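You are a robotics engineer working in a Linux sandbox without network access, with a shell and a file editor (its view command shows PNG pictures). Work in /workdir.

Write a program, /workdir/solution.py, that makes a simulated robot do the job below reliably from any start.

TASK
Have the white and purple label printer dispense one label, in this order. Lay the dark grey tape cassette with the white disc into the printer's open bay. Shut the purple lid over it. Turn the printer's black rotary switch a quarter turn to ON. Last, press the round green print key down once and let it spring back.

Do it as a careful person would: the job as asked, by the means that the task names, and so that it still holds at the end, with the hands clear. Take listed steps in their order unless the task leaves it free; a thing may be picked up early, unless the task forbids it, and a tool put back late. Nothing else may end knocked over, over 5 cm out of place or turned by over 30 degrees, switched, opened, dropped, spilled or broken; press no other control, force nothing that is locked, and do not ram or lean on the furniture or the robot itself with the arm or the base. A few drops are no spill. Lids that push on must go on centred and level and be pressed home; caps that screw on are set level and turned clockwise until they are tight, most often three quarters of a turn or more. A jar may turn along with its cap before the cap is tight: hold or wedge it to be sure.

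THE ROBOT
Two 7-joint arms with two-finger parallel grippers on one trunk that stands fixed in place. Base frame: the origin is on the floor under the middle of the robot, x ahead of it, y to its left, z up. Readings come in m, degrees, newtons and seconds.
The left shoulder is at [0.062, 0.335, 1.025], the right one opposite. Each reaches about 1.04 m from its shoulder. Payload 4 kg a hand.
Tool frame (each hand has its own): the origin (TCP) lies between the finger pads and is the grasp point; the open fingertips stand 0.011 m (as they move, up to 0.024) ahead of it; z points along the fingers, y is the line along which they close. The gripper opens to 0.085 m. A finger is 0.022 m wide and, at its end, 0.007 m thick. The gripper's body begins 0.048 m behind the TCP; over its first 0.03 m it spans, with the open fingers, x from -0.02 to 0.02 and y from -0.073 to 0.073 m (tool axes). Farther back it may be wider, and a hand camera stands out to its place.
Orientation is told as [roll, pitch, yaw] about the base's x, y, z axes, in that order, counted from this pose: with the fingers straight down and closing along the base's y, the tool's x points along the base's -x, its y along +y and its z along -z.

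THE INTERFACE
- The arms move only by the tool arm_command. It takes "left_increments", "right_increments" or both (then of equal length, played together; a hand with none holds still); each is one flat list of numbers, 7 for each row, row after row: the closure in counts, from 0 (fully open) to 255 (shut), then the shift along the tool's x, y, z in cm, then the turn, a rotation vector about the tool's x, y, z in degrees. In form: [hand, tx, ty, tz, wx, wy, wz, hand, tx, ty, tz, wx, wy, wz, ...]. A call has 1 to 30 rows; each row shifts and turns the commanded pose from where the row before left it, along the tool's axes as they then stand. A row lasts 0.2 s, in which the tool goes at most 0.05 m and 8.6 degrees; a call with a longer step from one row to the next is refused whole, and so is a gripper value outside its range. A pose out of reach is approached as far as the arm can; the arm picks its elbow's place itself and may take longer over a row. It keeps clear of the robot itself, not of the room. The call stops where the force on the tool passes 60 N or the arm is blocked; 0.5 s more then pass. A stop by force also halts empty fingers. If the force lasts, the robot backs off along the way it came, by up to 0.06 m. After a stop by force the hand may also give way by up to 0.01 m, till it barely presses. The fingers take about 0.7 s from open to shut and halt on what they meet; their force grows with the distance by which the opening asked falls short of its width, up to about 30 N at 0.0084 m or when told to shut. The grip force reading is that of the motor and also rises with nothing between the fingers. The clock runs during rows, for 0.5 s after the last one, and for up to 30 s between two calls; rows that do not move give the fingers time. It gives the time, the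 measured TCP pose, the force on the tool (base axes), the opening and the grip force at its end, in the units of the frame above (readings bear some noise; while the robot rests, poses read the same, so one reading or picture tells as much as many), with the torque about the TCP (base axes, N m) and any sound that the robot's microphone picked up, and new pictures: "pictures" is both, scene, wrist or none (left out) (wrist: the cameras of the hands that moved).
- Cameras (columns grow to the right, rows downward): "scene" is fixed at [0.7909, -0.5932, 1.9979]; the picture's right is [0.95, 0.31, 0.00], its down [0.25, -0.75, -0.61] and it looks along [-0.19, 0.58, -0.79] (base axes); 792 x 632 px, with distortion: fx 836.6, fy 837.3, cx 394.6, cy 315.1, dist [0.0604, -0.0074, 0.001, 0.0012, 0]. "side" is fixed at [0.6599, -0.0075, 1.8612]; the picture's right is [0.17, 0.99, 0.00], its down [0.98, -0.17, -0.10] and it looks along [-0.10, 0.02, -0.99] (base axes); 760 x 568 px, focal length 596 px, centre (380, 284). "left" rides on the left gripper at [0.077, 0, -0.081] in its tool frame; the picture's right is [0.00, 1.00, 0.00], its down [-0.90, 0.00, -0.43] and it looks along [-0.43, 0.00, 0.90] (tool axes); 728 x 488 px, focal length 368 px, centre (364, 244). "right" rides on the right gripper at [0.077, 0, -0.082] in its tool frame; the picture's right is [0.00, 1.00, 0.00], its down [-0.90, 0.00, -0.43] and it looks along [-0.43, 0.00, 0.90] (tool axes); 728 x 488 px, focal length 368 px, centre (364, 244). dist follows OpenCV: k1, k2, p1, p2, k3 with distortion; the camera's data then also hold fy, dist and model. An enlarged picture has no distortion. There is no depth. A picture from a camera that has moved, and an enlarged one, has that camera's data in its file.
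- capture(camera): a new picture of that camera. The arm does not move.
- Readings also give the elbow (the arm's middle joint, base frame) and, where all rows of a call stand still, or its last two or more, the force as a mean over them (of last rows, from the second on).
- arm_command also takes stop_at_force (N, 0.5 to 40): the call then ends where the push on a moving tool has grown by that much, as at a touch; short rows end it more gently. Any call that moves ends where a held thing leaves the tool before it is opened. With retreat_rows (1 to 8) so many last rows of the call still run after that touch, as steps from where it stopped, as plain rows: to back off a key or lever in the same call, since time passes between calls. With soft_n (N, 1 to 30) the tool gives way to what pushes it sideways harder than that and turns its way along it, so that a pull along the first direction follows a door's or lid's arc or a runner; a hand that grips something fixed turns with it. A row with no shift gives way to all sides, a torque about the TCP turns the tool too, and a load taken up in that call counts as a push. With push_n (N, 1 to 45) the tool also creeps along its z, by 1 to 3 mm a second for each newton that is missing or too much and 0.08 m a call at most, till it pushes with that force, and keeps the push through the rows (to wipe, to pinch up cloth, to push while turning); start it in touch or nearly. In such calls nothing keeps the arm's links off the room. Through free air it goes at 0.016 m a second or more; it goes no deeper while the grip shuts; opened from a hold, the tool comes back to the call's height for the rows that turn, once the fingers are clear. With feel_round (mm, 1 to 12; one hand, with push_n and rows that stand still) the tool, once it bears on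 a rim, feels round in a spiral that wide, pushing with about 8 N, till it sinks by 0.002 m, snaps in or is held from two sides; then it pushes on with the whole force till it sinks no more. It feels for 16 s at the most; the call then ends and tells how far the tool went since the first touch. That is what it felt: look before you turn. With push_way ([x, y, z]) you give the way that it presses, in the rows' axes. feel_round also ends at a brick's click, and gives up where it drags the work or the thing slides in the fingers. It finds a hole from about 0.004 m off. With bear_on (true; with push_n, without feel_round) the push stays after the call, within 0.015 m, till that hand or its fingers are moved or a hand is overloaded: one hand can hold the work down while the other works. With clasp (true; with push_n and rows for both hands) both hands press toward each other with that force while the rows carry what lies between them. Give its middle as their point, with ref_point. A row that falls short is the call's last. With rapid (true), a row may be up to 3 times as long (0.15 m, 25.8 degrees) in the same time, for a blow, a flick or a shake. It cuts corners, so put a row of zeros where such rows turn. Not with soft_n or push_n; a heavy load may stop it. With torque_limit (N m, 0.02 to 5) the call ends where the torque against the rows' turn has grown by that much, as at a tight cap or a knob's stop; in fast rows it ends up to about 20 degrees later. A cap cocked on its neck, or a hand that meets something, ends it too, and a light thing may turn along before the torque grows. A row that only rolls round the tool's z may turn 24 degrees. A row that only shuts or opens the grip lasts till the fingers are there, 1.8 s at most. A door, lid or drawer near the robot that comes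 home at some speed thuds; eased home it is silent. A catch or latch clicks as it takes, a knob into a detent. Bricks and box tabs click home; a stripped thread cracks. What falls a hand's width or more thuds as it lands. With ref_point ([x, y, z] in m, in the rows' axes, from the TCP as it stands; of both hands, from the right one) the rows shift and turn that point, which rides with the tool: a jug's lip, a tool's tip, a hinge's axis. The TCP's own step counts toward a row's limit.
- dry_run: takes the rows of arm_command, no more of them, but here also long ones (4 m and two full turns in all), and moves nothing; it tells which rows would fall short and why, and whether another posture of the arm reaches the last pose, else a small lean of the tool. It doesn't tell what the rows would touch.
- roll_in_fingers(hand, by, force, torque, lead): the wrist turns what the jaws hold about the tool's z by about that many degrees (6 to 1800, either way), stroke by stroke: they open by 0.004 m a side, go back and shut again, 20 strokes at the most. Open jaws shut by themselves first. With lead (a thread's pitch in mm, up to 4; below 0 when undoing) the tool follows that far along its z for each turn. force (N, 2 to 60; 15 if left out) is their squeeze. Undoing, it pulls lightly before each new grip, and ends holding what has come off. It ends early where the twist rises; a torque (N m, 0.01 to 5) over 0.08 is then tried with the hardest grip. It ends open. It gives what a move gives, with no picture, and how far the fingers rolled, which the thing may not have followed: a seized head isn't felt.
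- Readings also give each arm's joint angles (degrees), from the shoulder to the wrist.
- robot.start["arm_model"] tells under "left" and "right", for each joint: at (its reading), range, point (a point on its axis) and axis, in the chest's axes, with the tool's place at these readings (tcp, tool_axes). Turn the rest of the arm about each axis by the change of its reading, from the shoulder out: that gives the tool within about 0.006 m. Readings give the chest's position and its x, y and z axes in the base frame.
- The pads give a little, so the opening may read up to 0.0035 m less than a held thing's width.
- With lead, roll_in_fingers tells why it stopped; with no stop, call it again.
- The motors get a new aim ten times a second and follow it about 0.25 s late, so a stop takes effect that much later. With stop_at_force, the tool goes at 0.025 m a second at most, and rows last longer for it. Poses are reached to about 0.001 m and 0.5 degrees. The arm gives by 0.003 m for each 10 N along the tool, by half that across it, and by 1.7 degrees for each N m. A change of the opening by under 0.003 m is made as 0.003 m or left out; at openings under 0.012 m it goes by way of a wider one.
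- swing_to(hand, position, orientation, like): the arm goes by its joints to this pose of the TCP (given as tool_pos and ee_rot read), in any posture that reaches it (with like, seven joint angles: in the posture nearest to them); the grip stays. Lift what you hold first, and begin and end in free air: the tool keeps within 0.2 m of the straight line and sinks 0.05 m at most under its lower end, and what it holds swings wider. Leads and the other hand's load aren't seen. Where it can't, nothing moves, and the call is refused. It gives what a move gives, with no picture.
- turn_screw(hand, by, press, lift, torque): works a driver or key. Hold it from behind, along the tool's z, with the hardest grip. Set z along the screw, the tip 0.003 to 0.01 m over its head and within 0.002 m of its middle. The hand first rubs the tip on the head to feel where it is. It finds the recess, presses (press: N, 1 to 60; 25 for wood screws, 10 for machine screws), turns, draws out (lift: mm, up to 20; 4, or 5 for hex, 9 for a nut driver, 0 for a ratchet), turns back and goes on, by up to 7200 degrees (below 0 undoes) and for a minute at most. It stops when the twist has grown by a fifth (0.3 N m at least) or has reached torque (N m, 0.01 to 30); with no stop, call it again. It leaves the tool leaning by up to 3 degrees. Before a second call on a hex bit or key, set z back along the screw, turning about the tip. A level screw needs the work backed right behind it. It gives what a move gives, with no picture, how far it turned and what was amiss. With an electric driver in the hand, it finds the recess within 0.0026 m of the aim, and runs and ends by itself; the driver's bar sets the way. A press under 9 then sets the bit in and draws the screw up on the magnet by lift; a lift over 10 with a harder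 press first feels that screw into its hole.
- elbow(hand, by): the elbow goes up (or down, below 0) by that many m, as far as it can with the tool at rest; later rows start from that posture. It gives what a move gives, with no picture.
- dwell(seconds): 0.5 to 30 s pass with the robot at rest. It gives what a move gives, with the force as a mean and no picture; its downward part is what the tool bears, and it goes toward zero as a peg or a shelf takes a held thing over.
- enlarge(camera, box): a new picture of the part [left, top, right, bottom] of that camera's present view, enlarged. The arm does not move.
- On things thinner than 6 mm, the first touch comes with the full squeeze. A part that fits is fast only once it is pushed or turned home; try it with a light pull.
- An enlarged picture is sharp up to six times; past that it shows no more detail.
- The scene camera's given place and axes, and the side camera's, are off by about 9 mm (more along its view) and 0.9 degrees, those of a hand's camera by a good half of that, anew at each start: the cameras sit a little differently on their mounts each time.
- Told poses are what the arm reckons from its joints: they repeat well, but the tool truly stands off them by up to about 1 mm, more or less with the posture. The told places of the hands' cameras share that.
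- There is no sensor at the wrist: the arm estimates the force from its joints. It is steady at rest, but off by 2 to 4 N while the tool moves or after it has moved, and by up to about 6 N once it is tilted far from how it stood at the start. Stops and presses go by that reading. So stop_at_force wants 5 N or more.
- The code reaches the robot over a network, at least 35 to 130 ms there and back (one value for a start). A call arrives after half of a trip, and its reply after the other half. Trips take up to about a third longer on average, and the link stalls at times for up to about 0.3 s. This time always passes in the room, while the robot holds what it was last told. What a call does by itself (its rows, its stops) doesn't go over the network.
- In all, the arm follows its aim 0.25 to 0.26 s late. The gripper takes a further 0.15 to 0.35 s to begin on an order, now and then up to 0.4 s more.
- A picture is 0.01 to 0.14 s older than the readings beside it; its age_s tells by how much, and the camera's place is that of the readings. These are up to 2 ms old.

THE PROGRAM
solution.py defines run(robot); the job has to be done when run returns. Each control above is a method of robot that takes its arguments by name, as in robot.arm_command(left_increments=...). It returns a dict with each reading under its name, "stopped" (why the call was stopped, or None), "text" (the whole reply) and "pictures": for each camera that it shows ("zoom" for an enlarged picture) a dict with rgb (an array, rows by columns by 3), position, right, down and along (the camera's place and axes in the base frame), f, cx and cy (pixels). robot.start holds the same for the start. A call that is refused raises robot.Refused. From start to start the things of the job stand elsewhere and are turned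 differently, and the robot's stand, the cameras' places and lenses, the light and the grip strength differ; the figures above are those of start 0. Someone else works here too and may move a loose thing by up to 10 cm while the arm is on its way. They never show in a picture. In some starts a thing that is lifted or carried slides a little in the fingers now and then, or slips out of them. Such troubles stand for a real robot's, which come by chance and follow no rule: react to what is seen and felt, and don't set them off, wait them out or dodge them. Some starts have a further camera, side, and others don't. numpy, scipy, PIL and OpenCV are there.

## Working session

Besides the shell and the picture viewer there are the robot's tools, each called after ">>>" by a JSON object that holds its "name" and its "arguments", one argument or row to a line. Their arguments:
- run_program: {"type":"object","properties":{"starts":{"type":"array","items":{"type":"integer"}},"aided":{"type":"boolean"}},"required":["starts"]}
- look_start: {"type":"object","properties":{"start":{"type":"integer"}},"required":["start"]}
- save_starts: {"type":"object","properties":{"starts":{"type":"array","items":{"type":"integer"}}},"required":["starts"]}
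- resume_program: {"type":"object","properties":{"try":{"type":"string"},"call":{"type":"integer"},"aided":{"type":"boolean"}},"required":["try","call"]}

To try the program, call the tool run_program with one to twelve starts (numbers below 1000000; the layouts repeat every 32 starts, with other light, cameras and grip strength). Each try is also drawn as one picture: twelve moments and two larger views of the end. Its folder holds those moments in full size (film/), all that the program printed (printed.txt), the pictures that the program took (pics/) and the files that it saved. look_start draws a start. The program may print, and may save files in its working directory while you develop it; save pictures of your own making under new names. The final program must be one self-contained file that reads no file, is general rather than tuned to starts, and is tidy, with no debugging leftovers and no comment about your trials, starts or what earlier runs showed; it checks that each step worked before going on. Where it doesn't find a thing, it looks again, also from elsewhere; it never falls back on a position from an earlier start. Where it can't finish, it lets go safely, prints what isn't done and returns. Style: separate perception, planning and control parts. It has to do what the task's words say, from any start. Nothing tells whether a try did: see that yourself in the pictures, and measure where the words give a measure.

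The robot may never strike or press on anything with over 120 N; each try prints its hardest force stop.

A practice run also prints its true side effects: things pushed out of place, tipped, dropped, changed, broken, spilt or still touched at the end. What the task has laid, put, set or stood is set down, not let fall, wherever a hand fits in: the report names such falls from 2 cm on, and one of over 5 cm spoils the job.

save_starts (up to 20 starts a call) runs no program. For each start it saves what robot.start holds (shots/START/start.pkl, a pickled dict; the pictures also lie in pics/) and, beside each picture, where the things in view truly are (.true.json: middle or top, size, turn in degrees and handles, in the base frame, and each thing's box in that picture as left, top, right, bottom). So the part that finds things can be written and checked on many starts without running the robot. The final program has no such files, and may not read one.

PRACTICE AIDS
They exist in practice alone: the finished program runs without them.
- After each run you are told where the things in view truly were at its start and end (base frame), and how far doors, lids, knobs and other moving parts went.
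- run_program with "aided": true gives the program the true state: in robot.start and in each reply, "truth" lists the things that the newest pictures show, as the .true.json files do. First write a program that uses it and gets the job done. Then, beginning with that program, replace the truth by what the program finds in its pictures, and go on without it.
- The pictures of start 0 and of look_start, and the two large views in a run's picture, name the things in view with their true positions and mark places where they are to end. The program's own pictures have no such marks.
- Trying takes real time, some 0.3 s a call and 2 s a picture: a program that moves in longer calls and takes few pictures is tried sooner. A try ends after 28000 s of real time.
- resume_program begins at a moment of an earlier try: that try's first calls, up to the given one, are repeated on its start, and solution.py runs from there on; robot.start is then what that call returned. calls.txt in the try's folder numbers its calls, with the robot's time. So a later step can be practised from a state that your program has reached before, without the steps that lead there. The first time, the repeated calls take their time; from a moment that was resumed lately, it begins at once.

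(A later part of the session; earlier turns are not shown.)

```bash
cd /workdir; cat > tools_truth.py <<'E'
import json,glob,pickle,sys
def truth(s):
    T={}
    for f in glob.glob(f'shots/{s}/pics/*.true.json'):
        for t in json.load(open(f))['things']:
            T.setdefault(t['name'],t)
    return T
if __name__=='__main__':
  import os
  for s in sorted(map(int,os.listdir('shots'))):
    T=truth(s); d=pickle.load(open(f'shots/{s}/start.pkl','rb'))
    print('==',s,list(d['pictures']),d['left_tool_pos'],d['right_tool_pos'],d['chest position'], d['pictures']['scene']['position'])
    for n,t in T.items():
        print('   ',n,{k:v for k,v in t.items() if k not in('name','box','moves')})
E
python3 tools_truth.py
```

```text
== 0 ['scene', 'right', 'left', 'side'] [0.3396, 0.1624, 1.19] [0.3496, -0.1392, 1.1899] [0.0, -0.0001, 1.0247] [ 0.7909 -0.5932  1.9979]
    tape cassette {'centre': [0.502, 0.197, 0.888], 'size': [0.062, 0.062, 0.016], 'yaw': -89.0, 'tilt': 0, 'foot_top_z': [0.88, 0.896]}
    label printer cassette bay {'top': [0.83, 0.11, 0.92], 'size': [0.068, 0.068], 'yaw': -90.0}
    label printer lid {'centre': [0.887, 0.11, 0.984], 'handles': [[0.902, 0.11, 1.025]], 'axis': [0.0, 1.0, 0.0], 'pivot': [0.871, 0.07, 0.942], 'now': 110.0, 'shut_open': [0.0, 110.0]}
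    label printer switch {'centre': [0.83, 0.025, 0.953], 'handles': [[0.83, 0.025, 0.96]], 'axis': [0.0, 0.0, -1.0], 'pivot': [0.83, 0.025, 0.94], 'now': 0.0, 'shut_open': [0.0, 90.0]}
    label printer print key {'centre': [0.755, 0.02, 0.921], 'handles': [[0.755, 0.02, 0.927]], 'axis': [0.0, 0.0, -1.0], 'now': -0.0, 'shut_open': [0.0, 0.005]}
    spliced lead {'centre': [0.57, -0.15, 0.885], 'size': [0.14, 0.016, 0.01], 'yaw': 5.0, 'tilt': 0, 'foot_top_z': [0.88, 0.89]}
    ceiling light switch {'centre': [0.48, 0.517, 1.2], 'handles': [[0.48, 0.513, 1.199]], 'axis': [1.0, 0.0, 0.0], 'pivot': [0.48, 0.519, 1.2], 'now': 7.0, 'shut_open': [-7.0, 7.0]}
    painted finger plate {'centre': [0.57, -0.07, 0.884], 'size': [0.08, 0.06, 0.008], 'yaw': 0.0, 'tilt': 0, 'foot_top_z': [0.88, 0.888]}
    hot-air stand nozzle {'centre': [0.702, -0.33, 1.153], 'handles': [[0.69, -0.33, 1.17]], 'axis': [0.0, 0.0, -1.0], 'now': 0.0, 'shut_open': [0.0, 0.1]}
== 1 ['scene', 'right', 'left', 'side'] [0.3408, 0.1594, 1.1899] [0.3569, -0.1173, 1.1901] [-0.0001, -0.0, 1.0249] [ 0.3867 -0.5078  1.5741]
    tape cassette {'centre': [0.565, -0.046, 0.888], 'size': [0.062, 0.062, 0.016], 'yaw': -120.0, 'tilt': 0, 'foot_top_z': [0.88, 0.896]}
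    label printer cassette bay {'top': [0.83, 0.06, 0.92], 'size': [0.068, 0.068], 'yaw': -90.0}
    label printer lid {'centre': [0.887, 0.06, 0.984], 'handles': [[0.902, 0.06, 1.025]], 'axis': [0.0, 1.0, 0.0], 'pivot': [0.871, 0.02, 0.942], 'now': 110.0, 'shut_open': [0.0, 110.0]}
    label printer switch {'centre': [0.83, -0.025, 0.953], 'handles': [[0.83, -0.025, 0.96]], 'axis': [0.0, 0.0, -1.0], 'pivot': [0.83, -0.025, 0.94], 'now': 0.0, 'shut_open': [0.0, 90.0]}
    label printer print key {'centre': [0.755, -0.03, 0.921], 'handles': [[0.755, -0.03, 0.927]], 'axis': [0.0, 0.0, -1.0], 'now': -0.0, 'shut_open': [0.0, 0.005]}
    ceiling light switch {'centre': [0.48, 0.467, 1.2], 'handles': [[0.48, 0.463, 1.199]], 'axis': [1.0, 0.0, 0.0], 'pivot': [0.48, 0.469, 1.2], 'now': 7.0, 'shut_open': [-7.0, 7.0]}
    painted finger plate {'centre': [0.57, -0.12, 0.884], 'size': [0.08, 0.06, 0.008], 'yaw': 0.0, 'tilt': 0, 'foot_top_z': [0.88, 0.888]}
    spliced lead {'centre': [0.57, -0.2, 0.885], 'size': [0.14, 0.016, 0.01], 'yaw': 5.0, 'tilt': 0, 'foot_top_z': [0.88, 0.89]}
    hot-air stand nozzle {'centre': [0.702, -0.38, 1.153], 'handles': [[0.69, -0.38, 1.17]], 'axis': [0.0, 0.0, -1.0], 'now': 0.0, 'shut_open': [0.0, 0.1]}
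== 2 ['scene', 'right', 'left', 'side'] [0.3401, 0.1617, 1.1895] [0.3585, -0.115, 1.2173] [-0.0001, 0.0001, 1.0248] [ 0.6316 -0.4891  1.6802]
    tape cassette {'centre': [0.717, 0.112, 0.888], 'size': [0.062, 0.062, 0.016], 'yaw': -14.0, 'tilt': 0, 'foot_top_z': [0.88, 0.896]}
    label printer cassette bay {'top': [0.88, 0.06, 0.92], 'size': [0.068, 0.068], 'yaw': -90.0}
    label printer lid {'centre': [0.937, 0.06, 0.984], 'handles': [[0.952, 0.06, 1.025]], 'axis': [0.0, 1.0, 0.0], 'pivot': [0.921, 0.02, 0.942], 'now': 110.0, 'shut_open': [0.0, 110.0]}
    label printer switch {'centre': [0.88, -0.025, 0.953], 'handles': [[0.88, -0.025, 0.96]], 'axis': [0.0, 0.0, -1.0], 'pivot': [0.88, -0.025, 0.94], 'now': 0.0, 'shut_open': [0.0, 90.0]}
    label printer print key {'centre': [0.805, -0.03, 0.921], 'handles': [[0.805, -0.03, 0.927]], 'axis': [0.0, 0.0, -1.0], 'now': -0.0, 'shut_open': [0.0, 0.005]}
    ceiling light switch {'centre': [0.53, 0.467, 1.2], 'handles': [[0.53, 0.463, 1.199]], 'axis': [1.0, 0.0, 0.0], 'pivot': [0.53, 0.469, 1.2], 'now': 7.0, 'shut_open': [-7.0, 7.0]}
    painted finger plate {'centre': [0.62, -0.12, 0.884], 'size': [0.08, 0.06, 0.008], 'yaw': 0.0, 'tilt': 0, 'foot_top_z': [0.88, 0.888]}
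    spliced lead {'centre': [0.62, -0.2, 0.885], 'size': [0.14, 0.016, 0.01], 'yaw': 5.0, 'tilt': 0, 'foot_top_z': [0.88, 0.89]}
== 3 ['scene', 'right', 'left', 'side'] [0.3364, 0.1683, 1.19] [0.358, -0.1158, 1.1899] [0.0, 0.0001, 1.0248] [ 0.6835 -0.4205  1.6991]
    tape cassette {'centre': [0.576, 0.101, 0.888], 'size': [0.062, 0.062, 0.016], 'yaw': -174.0, 'tilt': 0, 'foot_top_z': [0.88, 0.896]}
    label printer cassette bay {'top': [0.83, 0.06, 0.92], 'size': [0.068, 0.068], 'yaw': -90.0}
    label printer lid {'centre': [0.887, 0.06, 0.984], 'handles': [[0.902, 0.06, 1.025]], 'axis': [0.0, 1.0, 0.0], 'pivot': [0.871, 0.02, 0.942], 'now': 110.0, 'shut_open': [0.0, 110.0]}
    label printer switch {'centre': [0.83, -0.025, 0.953], 'handles': [[0.83, -0.025, 0.96]], 'axis': [0.0, 0.0, -1.0], 'pivot': [0.83, -0.025, 0.94], 'now': 0.0, 'shut_open': [0.0, 90.0]}
    label printer print key {'centre': [0.755, -0.03, 0.921], 'handles': [[0.755, -0.03, 0.927]], 'axis': [0.0, 0.0, -1.0], 'now': -0.0, 'shut_open': [0.0, 0.005]}
    ceiling light switch {'centre': [0.48, 0.467, 1.2], 'handles': [[0.48, 0.463, 1.199]], 'axis': [1.0, 0.0, 0.0], 'pivot': [0.48, 0.469, 1.2], 'now': 7.0, 'shut_open': [-7.0, 7.0]}
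    painted finger plate {'centre': [0.57, -0.12, 0.884], 'size': [0.08, 0.06, 0.008], 'yaw': 0.0, 'tilt': 0, 'foot_top_z': [0.88, 0.888]}
    spliced lead {'centre': [0.57, -0.2, 0.885], 'size': [0.14, 0.016, 0.01], 'yaw': 5.0, 'tilt': 0, 'foot_top_z': [0.88, 0.89]}
    hot-air stand nozzle {'centre': [0.702, -0.38, 1.153], 'handles': [[0.69, -0.38, 1.17]], 'axis': [0.0, 0.0, -1.0], 'now': 0.0, 'shut_open': [0.0, 0.1]}
== 4 ['scene', 'right', 'left', 'side'] [0.3488, 0.1406, 1.1898] [0.3495, -0.1393, 1.1901] [-0.0001, -0.0001, 1.0248] [ 0.8801 -0.604   1.4745]
    tape cassette {'centre': [0.649, 0.02, 0.888], 'size': [0.062, 0.062, 0.016], 'yaw': 155.0, 'tilt': 0, 'foot_top_z': [0.88, 0.896]}
    label printer cassette bay {'top': [0.83, 0.06, 0.92], 'size': [0.068, 0.068], 'yaw': -90.0}
    label printer lid {'centre': [0.887, 0.06, 0.984], 'handles': [[0.902, 0.06, 1.025]], 'axis': [0.0, 1.0, 0.0], 'pivot': [0.871, 0.02, 0.942], 'now': 110.0, 'shut_open': [0.0, 110.0]}
    label printer switch {'centre': [0.83, -0.025, 0.953], 'handles': [[0.83, -0.025, 0.96]], 'axis': [0.0, 0.0, -1.0], 'pivot': [0.83, -0.025, 0.94], 'now': 0.0, 'shut_open': [0.0, 90.0]}
    label printer print key {'centre': [0.755, -0.03, 0.921], 'handles': [[0.755, -0.03, 0.927]], 'axis': [0.0, 0.0, -1.0], 'now': -0.0, 'shut_open': [0.0, 0.005]}
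    ceiling light switch {'centre': [0.48, 0.467, 1.2], 'handles': [[0.48, 0.463, 1.199]], 'axis': [1.0, 0.0, 0.0], 'pivot': [0.48, 0.469, 1.2], 'now': 7.0, 'shut_open': [-7.0, 7.0]}
    painted finger plate {'centre': [0.57, -0.12, 0.884], 'size': [0.08, 0.06, 0.008], 'yaw': 0.0, 'tilt': 0, 'foot_top_z': [0.88, 0.888]}
    spliced lead {'centre': [0.57, -0.2, 0.885], 'size': [0.14, 0.016, 0.01], 'yaw': 5.0, 'tilt': 0, 'foot_top_z': [0.88, 0.89]}
    hot-air stand nozzle {'centre': [0.702, -0.38, 1.153], 'handles': [[0.69, -0.38, 1.17]], 'axis': [0.0, 0.0, -1.0], 'now': 0.0, 'shut_open': [0.0, 0.1]}
== 5 ['scene', 'right', 'left', 'side'] [0.3462, 0.1458, 1.1902] [0.3548, -0.1244, 1.1903] [-0.0, -0.0001, 1.0248] [ 0.5355 -0.5287  1.6393]
    tape cassette {'centre': [0.811, -0.074, 0.888], 'size': [0.062, 0.062, 0.016], 'yaw': -52.0, 'tilt': 0, 'foot_top_z': [0.88, 0.896]}
    label printer cassette bay {'top': [0.88, 0.11, 0.92], 'size': [0.068, 0.068], 'yaw': -90.0}
    label printer lid {'centre': [0.937, 0.11, 0.984], 'handles': [[0.952, 0.11, 1.025]], 'axis': [0.0, 1.0, 0.0], 'pivot': [0.921, 0.07, 0.942], 'now': 110.0, 'shut_open': [0.0, 110.0]}
    label printer switch {'centre': [0.88, 0.025, 0.953], 'handles': [[0.88, 0.025, 0.96]], 'axis': [0.0, 0.0, -1.0], 'pivot': [0.88, 0.025, 0.94], 'now': 0.0, 'shut_open': [0.0, 90.0]}
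    label printer print key {'centre': [0.805, 0.02, 0.921], 'handles': [[0.805, 0.02, 0.927]], 'axis': [0.0, 0.0, -1.0], 'now': -0.0, 'shut_open': [0.0, 0.005]}
    spliced lead {'centre': [0.62, -0.15, 0.885], 'size': [0.14, 0.016, 0.01], 'yaw': 5.0, 'tilt': 0, 'foot_top_z': [0.88, 0.89]}
    painted finger plate {'centre': [0.62, -0.07, 0.884], 'size': [0.08, 0.06, 0.008], 'yaw': 0.0, 'tilt': 0, 'foot_top_z': [0.88, 0.888]}
    ceiling light switch {'centre': [0.53, 0.517, 1.2], 'handles': [[0.53, 0.513, 1.199]], 'axis': [1.0, 0.0, 0.0], 'pivot': [0.53, 0.519, 1.2], 'now': 7.0, 'shut_open': [-7.0, 7.0]}
    hot-air stand nozzle {'centre': [0.752, -0.33, 1.153], 'handles': [[0.74, -0.33, 1.17]], 'axis': [0.0, 0.0, -1.0], 'now': 0.0, 'shut_open': [0.0, 0.1]}
== 6 ['scene', 'right', 'left', 'side'] [0.3339, 0.173, 1.19] [0.3621, -0.1037, 1.19] [0.0, 0.0001, 1.0246] [ 0.4308 -0.5542  1.5425]
    tape cassette {'centre': [0.51, 0.056, 0.888], 'size': [0.062, 0.062, 0.016], 'yaw': 24.0, 'tilt': 0, 'foot_top_z': [0.88, 0.896]}
    label printer cassette bay {'top': [0.83, 0.06, 0.92], 'size': [0.068, 0.068], 'yaw': -90.0}
    label printer lid {'centre': [0.887, 0.06, 0.984], 'handles': [[0.902, 0.06, 1.025]], 'axis': [0.0, 1.0, 0.0], 'pivot': [0.871, 0.02, 0.942], 'now': 110.0, 'shut_open': [0.0, 110.0]}
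    label printer switch {'centre': [0.83, -0.025, 0.953], 'handles': [[0.83, -0.025, 0.96]], 'axis': [0.0, 0.0, -1.0], 'pivot': [0.83, -0.025, 0.94], 'now': 0.0, 'shut_open': [0.0, 90.0]}
    label printer print key {'centre': [0.755, -0.03, 0.921], 'handles': [[0.755, -0.03, 0.927]], 'axis': [0.0, 0.0, -1.0], 'now': -0.0, 'shut_open': [0.0, 0.005]}
    ceiling light switch {'centre': [0.48, 0.467, 1.2], 'handles': [[0.48, 0.463, 1.199]], 'axis': [1.0, 0.0, 0.0], 'pivot': [0.48, 0.469, 1.2], 'now': 7.0, 'shut_open': [-7.0, 7.0]}
    painted finger plate {'centre': [0.57, -0.12, 0.884], 'size': [0.08, 0.06, 0.008], 'yaw': 0.0, 'tilt': 0, 'foot_top_z': [0.88, 0.888]}
    spliced lead {'centre': [0.57, -0.2, 0.885], 'size': [0.14, 0.016, 0.01], 'yaw': 5.0, 'tilt': 0, 'foot_top_z': [0.88, 0.89]}
    hot-air stand nozzle {'centre': [0.702, -0.38, 1.153], 'handles': [[0.69, -0.38, 1.17]], 'axis': [0.0, 0.0, -1.0], 'now': 0.0, 'shut_open': [0.0, 0.1]}
== 7 ['scene', 'right', 'left', 'side'] [0.362, 0.0986, 1.2286] [0.3351, -0.1716, 1.1898] [-0.0, 0.0001, 1.0248] [ 0.7057 -0.4945  1.6808]
    tape cassette {'centre': [0.568, -0.074, 0.888], 'size': [0.062, 0.062, 0.016], 'yaw': 39.0, 'tilt': 0, 'foot_top_z': [0.88, 0.896]}
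    label printer cassette bay {'top': [0.83, 0.01, 0.92], 'size': [0.068, 0.068], 'yaw': -90.0}
    label printer lid {'centre': [0.887, 0.01, 0.984], 'handles': [[0.902, 0.01, 1.025]], 'axis': [0.0, 1.0, 0.0], 'pivot': [0.871, -0.03, 0.942], 'now': 110.0, 'shut_open': [0.0, 110.0]}
    label printer switch {'centre': [0.83, -0.075, 0.953], 'handles': [[0.83, -0.075, 0.96]], 'axis': [0.0, 0.0, -1.0], 'pivot': [0.83, -0.075, 0.94], 'now': 0.0, 'shut_open': [0.0, 90.0]}
    label printer print key {'centre': [0.755, -0.08, 0.921], 'handles': [[0.755, -0.08, 0.927]], 'axis': [0.0, 0.0, -1.0], 'now': -0.0, 'shut_open': [0.0, 0.005]}
    ceiling light switch {'centre': [0.48, 0.417, 1.2], 'handles': [[0.48, 0.413, 1.199]], 'axis': [1.0, 0.0, 0.0], 'pivot': [0.48, 0.419, 1.2], 'now': 7.0, 'shut_open': [-7.0, 7.0]}
    painted finger plate {'centre': [0.57, -0.17, 0.884], 'size': [0.08, 0.06, 0.008], 'yaw': 0.0, 'tilt': 0, 'foot_top_z': [0.88, 0.888]}
    spliced lead {'centre': [0.57, -0.25, 0.885], 'size': [0.14, 0.016, 0.01], 'yaw': 5.0, 'tilt': 0, 'foot_top_z': [0.88, 0.89]}
== 8 ['scene', 'right', 'left', 'side'] [0.3462, 0.1474, 1.1902] [0.351, -0.1359, 1.1902] [0.0001, -0.0, 1.0248] [ 0.5984 -0.4431  1.6997]
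    tape cassette {'centre': [0.643, 0.113, 0.888], 'size': [0.062, 0.062, 0.016], 'yaw': -100.0, 'tilt': 0, 'foot_top_z': [0.88, 0.896]}
    label printer cassette bay {'top': [0.83, 0.06, 0.92], 'size': [0.068, 0.068], 'yaw': -90.0}
    label printer lid {'centre': [0.887, 0.06, 0.984], 'handles': [[0.902, 0.06, 1.025]], 'axis': [0.0, 1.0, 0.0], 'pivot': [0.871, 0.02, 0.942], 'now': 110.0, 'shut_open': [0.0, 110.0]}
    label printer switch {'centre': [0.83, -0.025, 0.953], 'handles': [[0.83, -0.025, 0.96]], 'axis': [0.0, 0.0, -1.0], 'pivot': [0.83, -0.025, 0.94], 'now': 0.0, 'shut_open': [0.0, 90.0]}
    label printer print key {'centre': [0.755, -0.03, 0.921], 'handles': [[0.755, -0.03, 0.927]], 'axis': [0.0, 0.0, -1.0], 'now': -0.0, 'shut_open': [0.0, 0.005]}
    ceiling light switch {'centre': [0.48, 0.467, 1.2], 'handles': [[0.48, 0.463, 1.199]], 'axis': [1.0, 0.0, 0.0], 'pivot': [0.48, 0.469, 1.2], 'now': 7.0, 'shut_open': [-7.0, 7.0]}
    painted finger plate {'centre': [0.57, -0.12, 0.884], 'size': [0.08, 0.06, 0.008], 'yaw': 0.0, 'tilt': 0, 'foot_top_z': [0.88, 0.888]}
    spliced lead {'centre': [0.57, -0.2, 0.885], 'size': [0.14, 0.016, 0.01], 'yaw': 5.0, 'tilt': 0, 'foot_top_z': [0.88, 0.89]}
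    hot-air stand nozzle {'centre': [0.702, -0.38, 1.153], 'handles': [[0.69, -0.38, 1.17]], 'axis': [0.0, 0.0, -1.0], 'now': 0.0, 'shut_open': [0.0, 0.1]}
== 9 ['scene', 'right', 'left', 'side'] [0.3509, 0.1354, 1.1899] [0.3516, -0.1348, 1.1899] [-0.0001, 0.0002, 1.0248] [ 0.6594 -0.6146  1.546 ]
    tape cassette {'centre': [0.512, 0.091, 0.888], 'size': [0.062, 0.062, 0.016], 'yaw': -119.0, 'tilt': 0, 'foot_top_z': [0.88, 0.896]}
    label printer cassette bay {'top': [0.83, 0.01, 0.92], 'size': [0.068, 0.068], 'yaw': -90.0}
    label printer lid {'centre': [0.887, 0.01, 0.984], 'handles': [[0.902, 0.01, 1.025]], 'axis': [0.0, 1.0, 0.0], 'pivot': [0.871, -0.03, 0.942], 'now': 110.0, 'shut_open': [0.0, 110.0]}
    label printer switch {'centre': [0.83, -0.075, 0.953], 'handles': [[0.83, -0.075, 0.96]], 'axis': [0.0, 0.0, -1.0], 'pivot': [0.83, -0.075, 0.94], 'now': 0.0, 'shut_open': [0.0, 90.0]}
    label printer print key {'centre': [0.755, -0.08, 0.921], 'handles': [[0.755, -0.08, 0.927]], 'axis': [0.0, 0.0, -1.0], 'now': -0.0, 'shut_open': [0.0, 0.005]}
    ceiling light switch {'centre': [0.48, 0.417, 1.2], 'handles': [[0.48, 0.413, 1.199]], 'axis': [1.0, 0.0, 0.0], 'pivot': [0.48, 0.419, 1.2], 'now': 7.0, 'shut_open': [-7.0, 7.0]}
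    painted finger plate {'centre': [0.57, -0.17, 0.884], 'size': [0.08, 0.06, 0.008], 'yaw': 0.0, 'tilt': 0, 'foot_top_z': [0.88, 0.888]}
    spliced lead {'centre': [0.57, -0.25, 0.885], 'size': [0.14, 0.016, 0.01], 'yaw': 5.0, 'tilt': 0, 'foot_top_z': [0.88, 0.89]}
== 10 ['scene', 'right', 'left', 'side'] [0.3517, 0.1334, 1.1901] [0.3631, -0.0977, 1.19] [0.0, -0.0001, 1.0249] [ 0.85   -0.4019  1.6512]
    tape cassette {'centre': [0.543, 0.102, 0.888], 'size': [0.062, 0.062, 0.016], 'yaw': 13.0, 'tilt': 0, 'foot_top_z': [0.88, 0.896]}
    label printer cassette bay {'top': [0.83, 0.06, 0.92], 'size': [0.068, 0.068], 'yaw': -90.0}
    label printer lid {'centre': [0.887, 0.06, 0.984], 'handles': [[0.902, 0.06, 1.025]], 'axis': [0.0, 1.0, 0.0], 'pivot': [0.871, 0.02, 0.942], 'now': 110.0, 'shut_open': [0.0, 110.0]}
    label printer switch {'centre': [0.83, -0.025, 0.953], 'handles': [[0.83, -0.025, 0.96]], 'axis': [0.0, 0.0, -1.0], 'pivot': [0.83, -0.025, 0.94], 'now': 0.0, 'shut_open': [0.0, 90.0]}
    label printer print key {'centre': [0.755, -0.03, 0.921], 'handles': [[0.755, -0.03, 0.927]], 'axis': [0.0, 0.0, -1.0], 'now': -0.0, 'shut_open': [0.0, 0.005]}
    ceiling light switch {'centre': [0.48, 0.467, 1.2], 'handles': [[0.48, 0.463, 1.199]], 'axis': [1.0, 0.0, 0.0], 'pivot': [0.48, 0.469, 1.2], 'now': 7.0, 'shut_open': [-7.0, 7.0]}
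    painted finger plate {'centre': [0.57, -0.12, 0.884], 'size': [0.08, 0.06, 0.008], 'yaw': 0.0, 'tilt': 0, 'foot_top_z': [0.88, 0.888]}
    spliced lead {'centre': [0.57, -0.2, 0.885], 'size': [0.14, 0.016, 0.01], 'yaw': 5.0, 'tilt': 0, 'foot_top_z': [0.88, 0.89]}
    hot-air stand nozzle {'centre': [0.702, -0.38, 1.153], 'handles': [[0.69, -0.38, 1.17]], 'axis': [0.0, 0.0, -1.0], 'now': 0.0, 'shut_open': [0.0, 0.1]}
== 11 ['scene', 'right', 'left', 'side'] [0.3475, 0.1438, 1.1894] [0.3523, -0.1307, 1.1904] [0.0, -0.0002, 1.0247] [ 1.0059 -0.5838  1.4595]
    tape cassette {'centre': [0.623, -0.044, 0.888], 'size': [0.062, 0.062, 0.016], 'yaw': -23.0, 'tilt': 0, 'foot_top_z': [0.88, 0.896]}
    label printer cassette bay {'top': [0.88, 0.06, 0.92], 'size': [0.068, 0.068], 'yaw': -90.0}
    label printer lid {'centre': [0.937, 0.06, 0.984], 'handles': [[0.952, 0.06, 1.025]], 'axis': [0.0, 1.0, 0.0], 'pivot': [0.921, 0.02, 0.942], 'now': 110.0, 'shut_open': [0.0, 110.0]}
    label printer switch {'centre': [0.88, -0.025, 0.953], 'handles': [[0.88, -0.025, 0.96]], 'axis': [0.0, 0.0, -1.0], 'pivot': [0.88, -0.025, 0.94], 'now': 0.0, 'shut_open': [0.0, 90.0]}
    label printer print key {'centre': [0.805, -0.03, 0.921], 'handles': [[0.805, -0.03, 0.927]], 'axis': [0.0, 0.0, -1.0], 'now': -0.0, 'shut_open': [0.0, 0.005]}
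    ceiling light switch {'centre': [0.53, 0.467, 1.2], 'handles': [[0.53, 0.463, 1.199]], 'axis': [1.0, 0.0, 0.0], 'pivot': [0.53, 0.469, 1.2], 'now': 7.0, 'shut_open': [-7.0, 7.0]}
    painted finger plate {'centre': [0.62, -0.12, 0.884], 'size': [0.08, 0.06, 0.008], 'yaw': 0.0, 'tilt': 0, 'foot_top_z': [0.88, 0.888]}
    spliced lead {'centre': [0.62, -0.2, 0.885], 'size': [0.14, 0.016, 0.01], 'yaw': 5.0, 'tilt': 0, 'foot_top_z': [0.88, 0.89]}
== 12 ['scene', 'right', 'left', 'side'] [0.3414, 0.1576, 1.1901] [0.3441, -0.153, 1.1898] [0.0001, -0.0001, 1.0248] [ 0.7713 -0.5286  1.6195]
    tape cassette {'centre': [0.667, 0.134, 0.888], 'size': [0.062, 0.062, 0.016], 'yaw': 92.0, 'tilt': 0, 'foot_top_z': [0.88, 0.896]}
    label printer cassette bay {'top': [0.83, 0.06, 0.92], 'size': [0.068, 0.068], 'yaw': -90.0}
    label printer lid {'centre': [0.887, 0.06, 0.984], 'handles': [[0.902, 0.06, 1.025]], 'axis': [0.0, 1.0, 0.0], 'pivot': [0.871, 0.02, 0.942], 'now': 110.0, 'shut_open': [0.0, 110.0]}
    label printer switch {'centre': [0.83, -0.025, 0.953], 'handles': [[0.83, -0.025, 0.96]], 'axis': [0.0, 0.0, -1.0], 'pivot': [0.83, -0.025, 0.94], 'now': 0.0, 'shut_open': [0.0, 90.0]}
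    label printer print key {'centre': [0.755, -0.03, 0.921], 'handles': [[0.755, -0.03, 0.927]], 'axis': [0.0, 0.0, -1.0], 'now': -0.0, 'shut_open': [0.0, 0.005]}
    ceiling light switch {'centre': [0.48, 0.467, 1.2], 'handles': [[0.48, 0.463, 1.199]], 'axis': [1.0, 0.0, 0.0], 'pivot': [0.48, 0.469, 1.2], 'now': 7.0, 'shut_open': [-7.0, 7.0]}
    painted finger plate {'centre': [0.57, -0.12, 0.884], 'size': [0.08, 0.06, 0.008], 'yaw': 0.0, 'tilt': 0, 'foot_top_z': [0.88, 0.888]}
    spliced lead {'centre': [0.57, -0.2, 0.885], 'size': [0.14, 0.016, 0.01], 'yaw': 5.0, 'tilt': 0, 'foot_top_z': [0.88, 0.89]}
    hot-air stand nozzle {'centre': [0.702, -0.38, 1.153], 'handles': [[0.69, -0.38, 1.17]], 'axis': [0.0, 0.0, -1.0], 'now': 0.0, 'shut_open': [0.0, 0.1]}
== 13 ['scene', 'right', 'left', 'side'] [0.3315, 0.179, 1.19] [0.3606, -0.107, 1.19] [-0.0001, -0.0, 1.0248] [ 0.9137 -0.3475  1.6826]
    tape cassette {'centre': [0.615, 0.088, 0.888], 'size': [0.062, 0.062, 0.016], 'yaw': 163.0, 'tilt': 0, 'foot_top_z': [0.88, 0.896]}
    label printer cassette bay {'top': [0.83, 0.06, 0.92], 'size': [0.068, 0.068], 'yaw': -90.0}
    label printer lid {'centre': [0.887, 0.06, 0.984], 'handles': [[0.902, 0.06, 1.025]], 'axis': [0.0, 1.0, 0.0], 'pivot': [0.871, 0.02, 0.942], 'now': 110.0, 'shut_open': [0.0, 110.0]}
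    label printer switch {'centre': [0.83, -0.025, 0.953], 'handles': [[0.83, -0.025, 0.96]], 'axis': [0.0, 0.0, -1.0], 'pivot': [0.83, -0.025, 0.94], 'now': 0.0, 'shut_open': [0.0, 90.0]}
    label printer print key {'centre': [0.755, -0.03, 0.921], 'handles': [[0.755, -0.03, 0.927]], 'axis': [0.0, 0.0, -1.0], 'now': -0.0, 'shut_open': [0.0, 0.005]}
    ceiling light switch {'centre': [0.48, 0.467, 1.2], 'handles': [[0.48, 0.463, 1.199]], 'axis': [1.0, 0.0, 0.0], 'pivot': [0.48, 0.469, 1.2], 'now': 7.0, 'shut_open': [-7.0, 7.0]}
    painted finger plate {'centre': [0.57, -0.12, 0.884], 'size': [0.08, 0.06, 0.008], 'yaw': 0.0, 'tilt': 0, 'foot_top_z': [0.88, 0.888]}
    spliced lead {'centre': [0.57, -0.2, 0.885], 'size': [0.14, 0.016, 0.01], 'yaw': 5.0, 'tilt': 0, 'foot_top_z': [0.88, 0.89]}
    hot-air stand nozzle {'centre': [0.702, -0.38, 1.153], 'handles': [[0.69, -0.38, 1.17]], 'axis': [0.0, 0.0, -1.0], 'now': 0.0, 'shut_open': [0.0, 0.1]}
== 14 ['scene', 'right', 'left', 'side'] [0.3321, 0.1755, 1.19] [0.3543, -0.1264, 1.1901] [-0.0, 0.0, 1.0249] [ 0.9101 -0.4012  1.6343]
    tape cassette {'centre': [0.545, 0.104, 0.888], 'size': [0.062, 0.062, 0.016], 'yaw': 102.0, 'tilt': 0, 'foot_top_z': [0.88, 0.896]}
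    label printer cassette bay {'top': [0.83, 0.11, 0.92], 'size': [0.068, 0.068], 'yaw': -90.0}
    label printer lid {'centre': [0.887, 0.11, 0.984], 'handles': [[0.902, 0.11, 1.025]], 'axis': [0.0, 1.0, 0.0], 'pivot': [0.871, 0.07, 0.942], 'now': 110.0, 'shut_open': [0.0, 110.0]}
    label printer switch {'centre': [0.83, 0.025, 0.953], 'handles': [[0.83, 0.025, 0.96]], 'axis': [0.0, 0.0, -1.0], 'pivot': [0.83, 0.025, 0.94], 'now': 0.0, 'shut_open': [0.0, 90.0]}
    label printer print key {'centre': [0.755, 0.02, 0.921], 'handles': [[0.755, 0.02, 0.927]], 'axis': [0.0, 0.0, -1.0], 'now': -0.0, 'shut_open': [0.0, 0.005]}
    ceiling light switch {'centre': [0.48, 0.517, 1.2], 'handles': [[0.48, 0.513, 1.199]], 'axis': [1.0, 0.0, 0.0], 'pivot': [0.48, 0.519, 1.2], 'now': 7.0, 'shut_open': [-7.0, 7.0]}
    spliced lead {'centre': [0.57, -0.15, 0.885], 'size': [0.14, 0.016, 0.01], 'yaw': 5.0, 'tilt': 0, 'foot_top_z': [0.88, 0.89]}
    painted finger plate {'centre': [0.57, -0.07, 0.884], 'size': [0.08, 0.06, 0.008], 'yaw': 0.0, 'tilt': 0, 'foot_top_z': [0.88, 0.888]}
    hot-air stand nozzle {'centre': [0.702, -0.33, 1.153], 'handles': [[0.69, -0.33, 1.17]], 'axis': [0.0, 0.0, -1.0], 'now': 0.0, 'shut_open': [0.0, 0.1]}
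== 15 ['scene', 'right', 'left', 'side'] [0.3245, 0.1905, 1.1901] [0.3312, -0.5522, 1.1892] [0.0001, -0.0, 1.0249] [ 0.6773 -0.7613  1.7887]
    tape cassette {'centre': [0.78, -0.066, 0.888], 'size': [0.062, 0.062, 0.016], 'yaw': -76.0, 'tilt': 0, 'foot_top_z': [0.88, 0.896]}
    label printer cassette bay {'top': [0.83, 0.11, 0.92], 'size': [0.068, 0.068], 'yaw': -90.0}
    label printer lid {'centre': [0.887, 0.11, 0.984], 'handles': [[0.902, 0.11, 1.025]], 'axis': [0.0, 1.0, 0.0], 'pivot': [0.871, 0.07, 0.942], 'now': 110.0, 'shut_open': [0.0, 110.0]}
    label printer switch {'centre': [0.83, 0.025, 0.953], 'handles': [[0.83, 0.025, 0.96]], 'axis': [0.0, 0.0, -1.0], 'pivot': [0.83, 0.025, 0.94], 'now': 0.0, 'shut_open': [0.0, 90.0]}
    label printer print key {'centre': [0.755, 0.02, 0.921], 'handles': [[0.755, 0.02, 0.927]], 'axis': [0.0, 0.0, -1.0], 'now': -0.0, 'shut_open': [0.0, 0.005]}
    ceiling light switch {'centre': [0.48, 0.517, 1.2], 'handles': [[0.48, 0.513, 1.199]], 'axis': [1.0, 0.0, 0.0], 'pivot': [0.48, 0.519, 1.2], 'now': 7.0, 'shut_open': [-7.0, 7.0]}
    twelve volt bulb {'centre': [0.6, -0.5, 0.906], 'size': [0.03, 0.03, 0.053], 'yaw': -90.0, 'tilt': 0, 'foot_top_z': [0.88, 0.933]}
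    six volt bulb {'centre': [0.6, -0.55, 0.903], 'size': [0.024, 0.024, 0.047], 'yaw': -90.0, 'tilt': 0, 'foot_top_z': [0.88, 0.927]}
    hot-air stand nozzle {'centre': [0.702, -0.33, 1.153], 'handles': [[0.69, -0.33, 1.17]], 'axis': [0.0, 0.0, -1.0], 'now': 0.0, 'shut_open': [0.0, 0.1]}
    yellow duster {'centre': [0.57, -0.751, 0.883], 'corners': [[0.611, -0.692, 0.883], [0.512, -0.709, 0.885], [0.528, -0.807, 0.881], [0.626, -0.79, 0.881]], 'top_z': 0.899, 'own_corners': [[0.528, -0.807, 0.881], [0.533, -0.808, 0.883], [0.535, -0.807, 0.884], [0.53, -0.805, 0.887]], 'lies_open': 0.27}
== 16 ['scene', 'right', 'left', 'side'] [0.3587, 0.1158, 1.1905] [0.3325, -0.1749, 1.1905] [-0.0, 0.0001, 1.0248] [ 0.7617 -0.5825  1.5689]
    tape cassette {'centre': [0.539, 0.013, 0.888], 'size': [0.062, 0.062, 0.016], 'yaw': 0.0, 'tilt': 0, 'foot_top_z': [0.88, 0.896]}
    label printer cassette bay {'top': [0.83, 0.01, 0.92], 'size': [0.068, 0.068], 'yaw': -90.0}
    label printer lid {'centre': [0.887, 0.01, 0.984], 'handles': [[0.902, 0.01, 1.025]], 'axis': [0.0, 1.0, 0.0], 'pivot': [0.871, -0.03, 0.942], 'now': 110.0, 'shut_open': [0.0, 110.0]}
    label printer switch {'centre': [0.83, -0.075, 0.953], 'handles': [[0.83, -0.075, 0.96]], 'axis': [0.0, 0.0, -1.0], 'pivot': [0.83, -0.075, 0.94], 'now': 0.0, 'shut_open': [0.0, 90.0]}
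    label printer print key {'centre': [0.755, -0.08, 0.921], 'handles': [[0.755, -0.08, 0.927]], 'axis': [0.0, 0.0, -1.0], 'now': -0.0, 'shut_open': [0.0, 0.005]}
    ceiling light switch {'centre': [0.48, 0.417, 1.2], 'handles': [[0.48, 0.413, 1.199]], 'axis': [1.0, 0.0, 0.0], 'pivot': [0.48, 0.419, 1.2], 'now': 7.0, 'shut_open': [-7.0, 7.0]}
    painted finger plate {'centre': [0.57, -0.17, 0.884], 'size': [0.08, 0.06, 0.008], 'yaw': 0.0, 'tilt': 0, 'foot_top_z': [0.88, 0.888]}
    spliced lead {'centre': [0.57, -0.25, 0.885], 'size': [0.14, 0.016, 0.01], 'yaw': 5.0, 'tilt': 0, 'foot_top_z': [0.88, 0.89]}
== 17 ['scene', 'right', 'left', 'side'] [0.3284, 0.1835, 1.1901] [0.3397, -0.161, 1.19] [0.0001, 0.0, 1.0248] [ 0.6123 -0.5094  1.6526]
    tape cassette {'centre': [0.543, 0.066, 0.888], 'size': [0.062, 0.062, 0.016], 'yaw': 126.0, 'tilt': 0, 'foot_top_z': [0.88, 0.896]}
    label printer cassette bay {'top': [0.83, 0.06, 0.92], 'size': [0.068, 0.068], 'yaw': -90.0}
    label printer lid {'centre': [0.887, 0.06, 0.984], 'handles': [[0.902, 0.06, 1.025]], 'axis': [0.0, 1.0, 0.0], 'pivot': [0.871, 0.02, 0.942], 'now': 110.0, 'shut_open': [0.0, 110.0]}
    label printer switch {'centre': [0.83, -0.025, 0.953], 'handles': [[0.83, -0.025, 0.96]], 'axis': [0.0, 0.0, -1.0], 'pivot': [0.83, -0.025, 0.94], 'now': 0.0, 'shut_open': [0.0, 90.0]}
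    label printer print key {'centre': [0.755, -0.03, 0.921], 'handles': [[0.755, -0.03, 0.927]], 'axis': [0.0, 0.0, -1.0], 'now': -0.0, 'shut_open': [0.0, 0.005]}
    ceiling light switch {'centre': [0.48, 0.467, 1.2], 'handles': [[0.48, 0.463, 1.199]], 'axis': [1.0, 0.0, 0.0], 'pivot': [0.48, 0.469, 1.2], 'now': 7.0, 'shut_open': [-7.0, 7.0]}
    spliced lead {'centre': [0.57, -0.2, 0.885], 'size': [0.14, 0.016, 0.01], 'yaw': 5.0, 'tilt': 0, 'foot_top_z': [0.88, 0.89]}
    painted finger plate {'centre': [0.57, -0.12, 0.884], 'size': [0.08, 0.06, 0.008], 'yaw': 0.0, 'tilt': 0, 'foot_top_z': [0.88, 0.888]}
    hot-air stand nozzle {'centre': [0.702, -0.38, 1.153], 'handles': [[0.69, -0.38, 1.17]], 'axis': [0.0, 0.0, -1.0], 'now': 0.0, 'shut_open': [0.0, 0.1]}
== 18 ['scene', 'right', 'left', 'side'] [0.3362, 0.1681, 1.1905] [0.3475, -0.1425, 1.19] [0.0002, 0.0001, 1.0247] [0.9645 0.3771 1.6732]
    tape cassette {'centre': [0.669, 0.061, 0.888], 'size': [0.062, 0.062, 0.016], 'yaw': -169.0, 'tilt': 0, 'foot_top_z': [0.88, 0.896]}
    label printer cassette bay {'top': [0.83, 0.11, 0.92], 'size': [0.068, 0.068], 'yaw': -90.0}
    label printer lid {'centre': [0.887, 0.11, 0.984], 'handles': [[0.902, 0.11, 1.025]], 'axis': [0.0, 1.0, 0.0], 'pivot': [0.871, 0.07, 0.942], 'now': 110.0, 'shut_open': [0.0, 110.0]}
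    label printer switch {'centre': [0.83, 0.025, 0.953], 'handles': [[0.83, 0.025, 0.96]], 'axis': [0.0, 0.0, -1.0], 'pivot': [0.83, 0.025, 0.94], 'now': 0.0, 'shut_open': [0.0, 90.0]}
    label printer print key {'centre': [0.755, 0.02, 0.921], 'handles': [[0.755, 0.02, 0.927]], 'axis': [0.0, 0.0, -1.0], 'now': -0.0, 'shut_open': [0.0, 0.005]}
    spliced lead {'centre': [0.57, -0.15, 0.885], 'size': [0.14, 0.016, 0.01], 'yaw': 5.0, 'tilt': 0, 'foot_top_z': [0.88, 0.89]}
    painted finger plate {'centre': [0.57, -0.07, 0.884], 'size': [0.08, 0.06, 0.008], 'yaw': 0.0, 'tilt': 0, 'foot_top_z': [0.88, 0.888]}
    hot-air stand nozzle {'centre': [0.702, -0.33, 1.153], 'handles': [[0.69, -0.33, 1.17]], 'axis': [0.0, 0.0, -1.0], 'now': 0.0, 'shut_open': [0.0, 0.1]}
== 19 ['scene', 'right', 'left', 'side'] [0.3343, 0.1723, 1.19] [0.3501, -0.1386, 1.2207] [0.0, -0.0001, 1.0248] [ 0.9378 -0.4082  1.6208]
    tape cassette {'centre': [0.551, 0.017, 0.888], 'size': [0.062, 0.062, 0.016], 'yaw': 155.0, 'tilt': 0, 'foot_top_z': [0.88, 0.896]}
    label printer cassette bay {'top': [0.83, 0.11, 0.92], 'size': [0.068, 0.068], 'yaw': -90.0}
    label printer lid {'centre': [0.887, 0.11, 0.984], 'handles': [[0.902, 0.11, 1.025]], 'axis': [0.0, 1.0, 0.0], 'pivot': [0.871, 0.07, 0.942], 'now': 110.0, 'shut_open': [0.0, 110.0]}
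    label printer switch {'centre': [0.83, 0.025, 0.953], 'handles': [[0.83, 0.025, 0.96]], 'axis': [0.0, 0.0, -1.0], 'pivot': [0.83, 0.025, 0.94], 'now': 0.0, 'shut_open': [0.0, 90.0]}
    label printer print key {'centre': [0.755, 0.02, 0.921], 'handles': [[0.755, 0.02, 0.927]], 'axis': [0.0, 0.0, -1.0], 'now': -0.0, 'shut_open': [0.0, 0.005]}
    ceiling light switch {'centre': [0.48, 0.517, 1.2], 'handles': [[0.48, 0.513, 1.199]], 'axis': [1.0, 0.0, 0.0], 'pivot': [0.48, 0.519, 1.2], 'now': 7.0, 'shut_open': [-7.0, 7.0]}
    spliced lead {'centre': [0.57, -0.15, 0.885], 'size': [0.14, 0.016, 0.01], 'yaw': 5.0, 'tilt': 0, 'foot_top_z': [0.88, 0.89]}
    hot-air stand nozzle {'centre': [0.702, -0.33, 1.153], 'handles': [[0.69, -0.33, 1.17]], 'axis': [0.0, 0.0, -1.0], 'now': 0.0, 'shut_open': [0.0, 0.1]}
    painted finger plate {'centre': [0.57, -0.07, 0.884], 'size': [0.08, 0.06, 0.008], 'yaw': 0.0, 'tilt': 0, 'foot_top_z': [0.88, 0.888]}
```

```bash
cd /workdir; mkdir -p v; python3 -c "
from PIL import Image
for g in range(0,20,4):
    W=Image.new('RGB',(1600,1280))
    for i in range(4):
        im=Image.open(f'shots/{g+i}/pics/000_scene.png'); print(im.size)
        W.paste(im.resize((800,640)),((i%2)*800,(i//2)*640))
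    W.save(f'v/sc{g}.png')
"
```

```text
(792, 632)
(792, 632)
(792, 632)
(792, 632)
(792, 632)
(792, 632)
(792, 632)
(792, 632)
(792, 632)
(792, 632)
(792, 632)
(792, 632)
(792, 632)
(792, 632)
(792, 632)
(792, 632)
(792, 632)
(792, 632)
(792, 632)
(792, 632)
```

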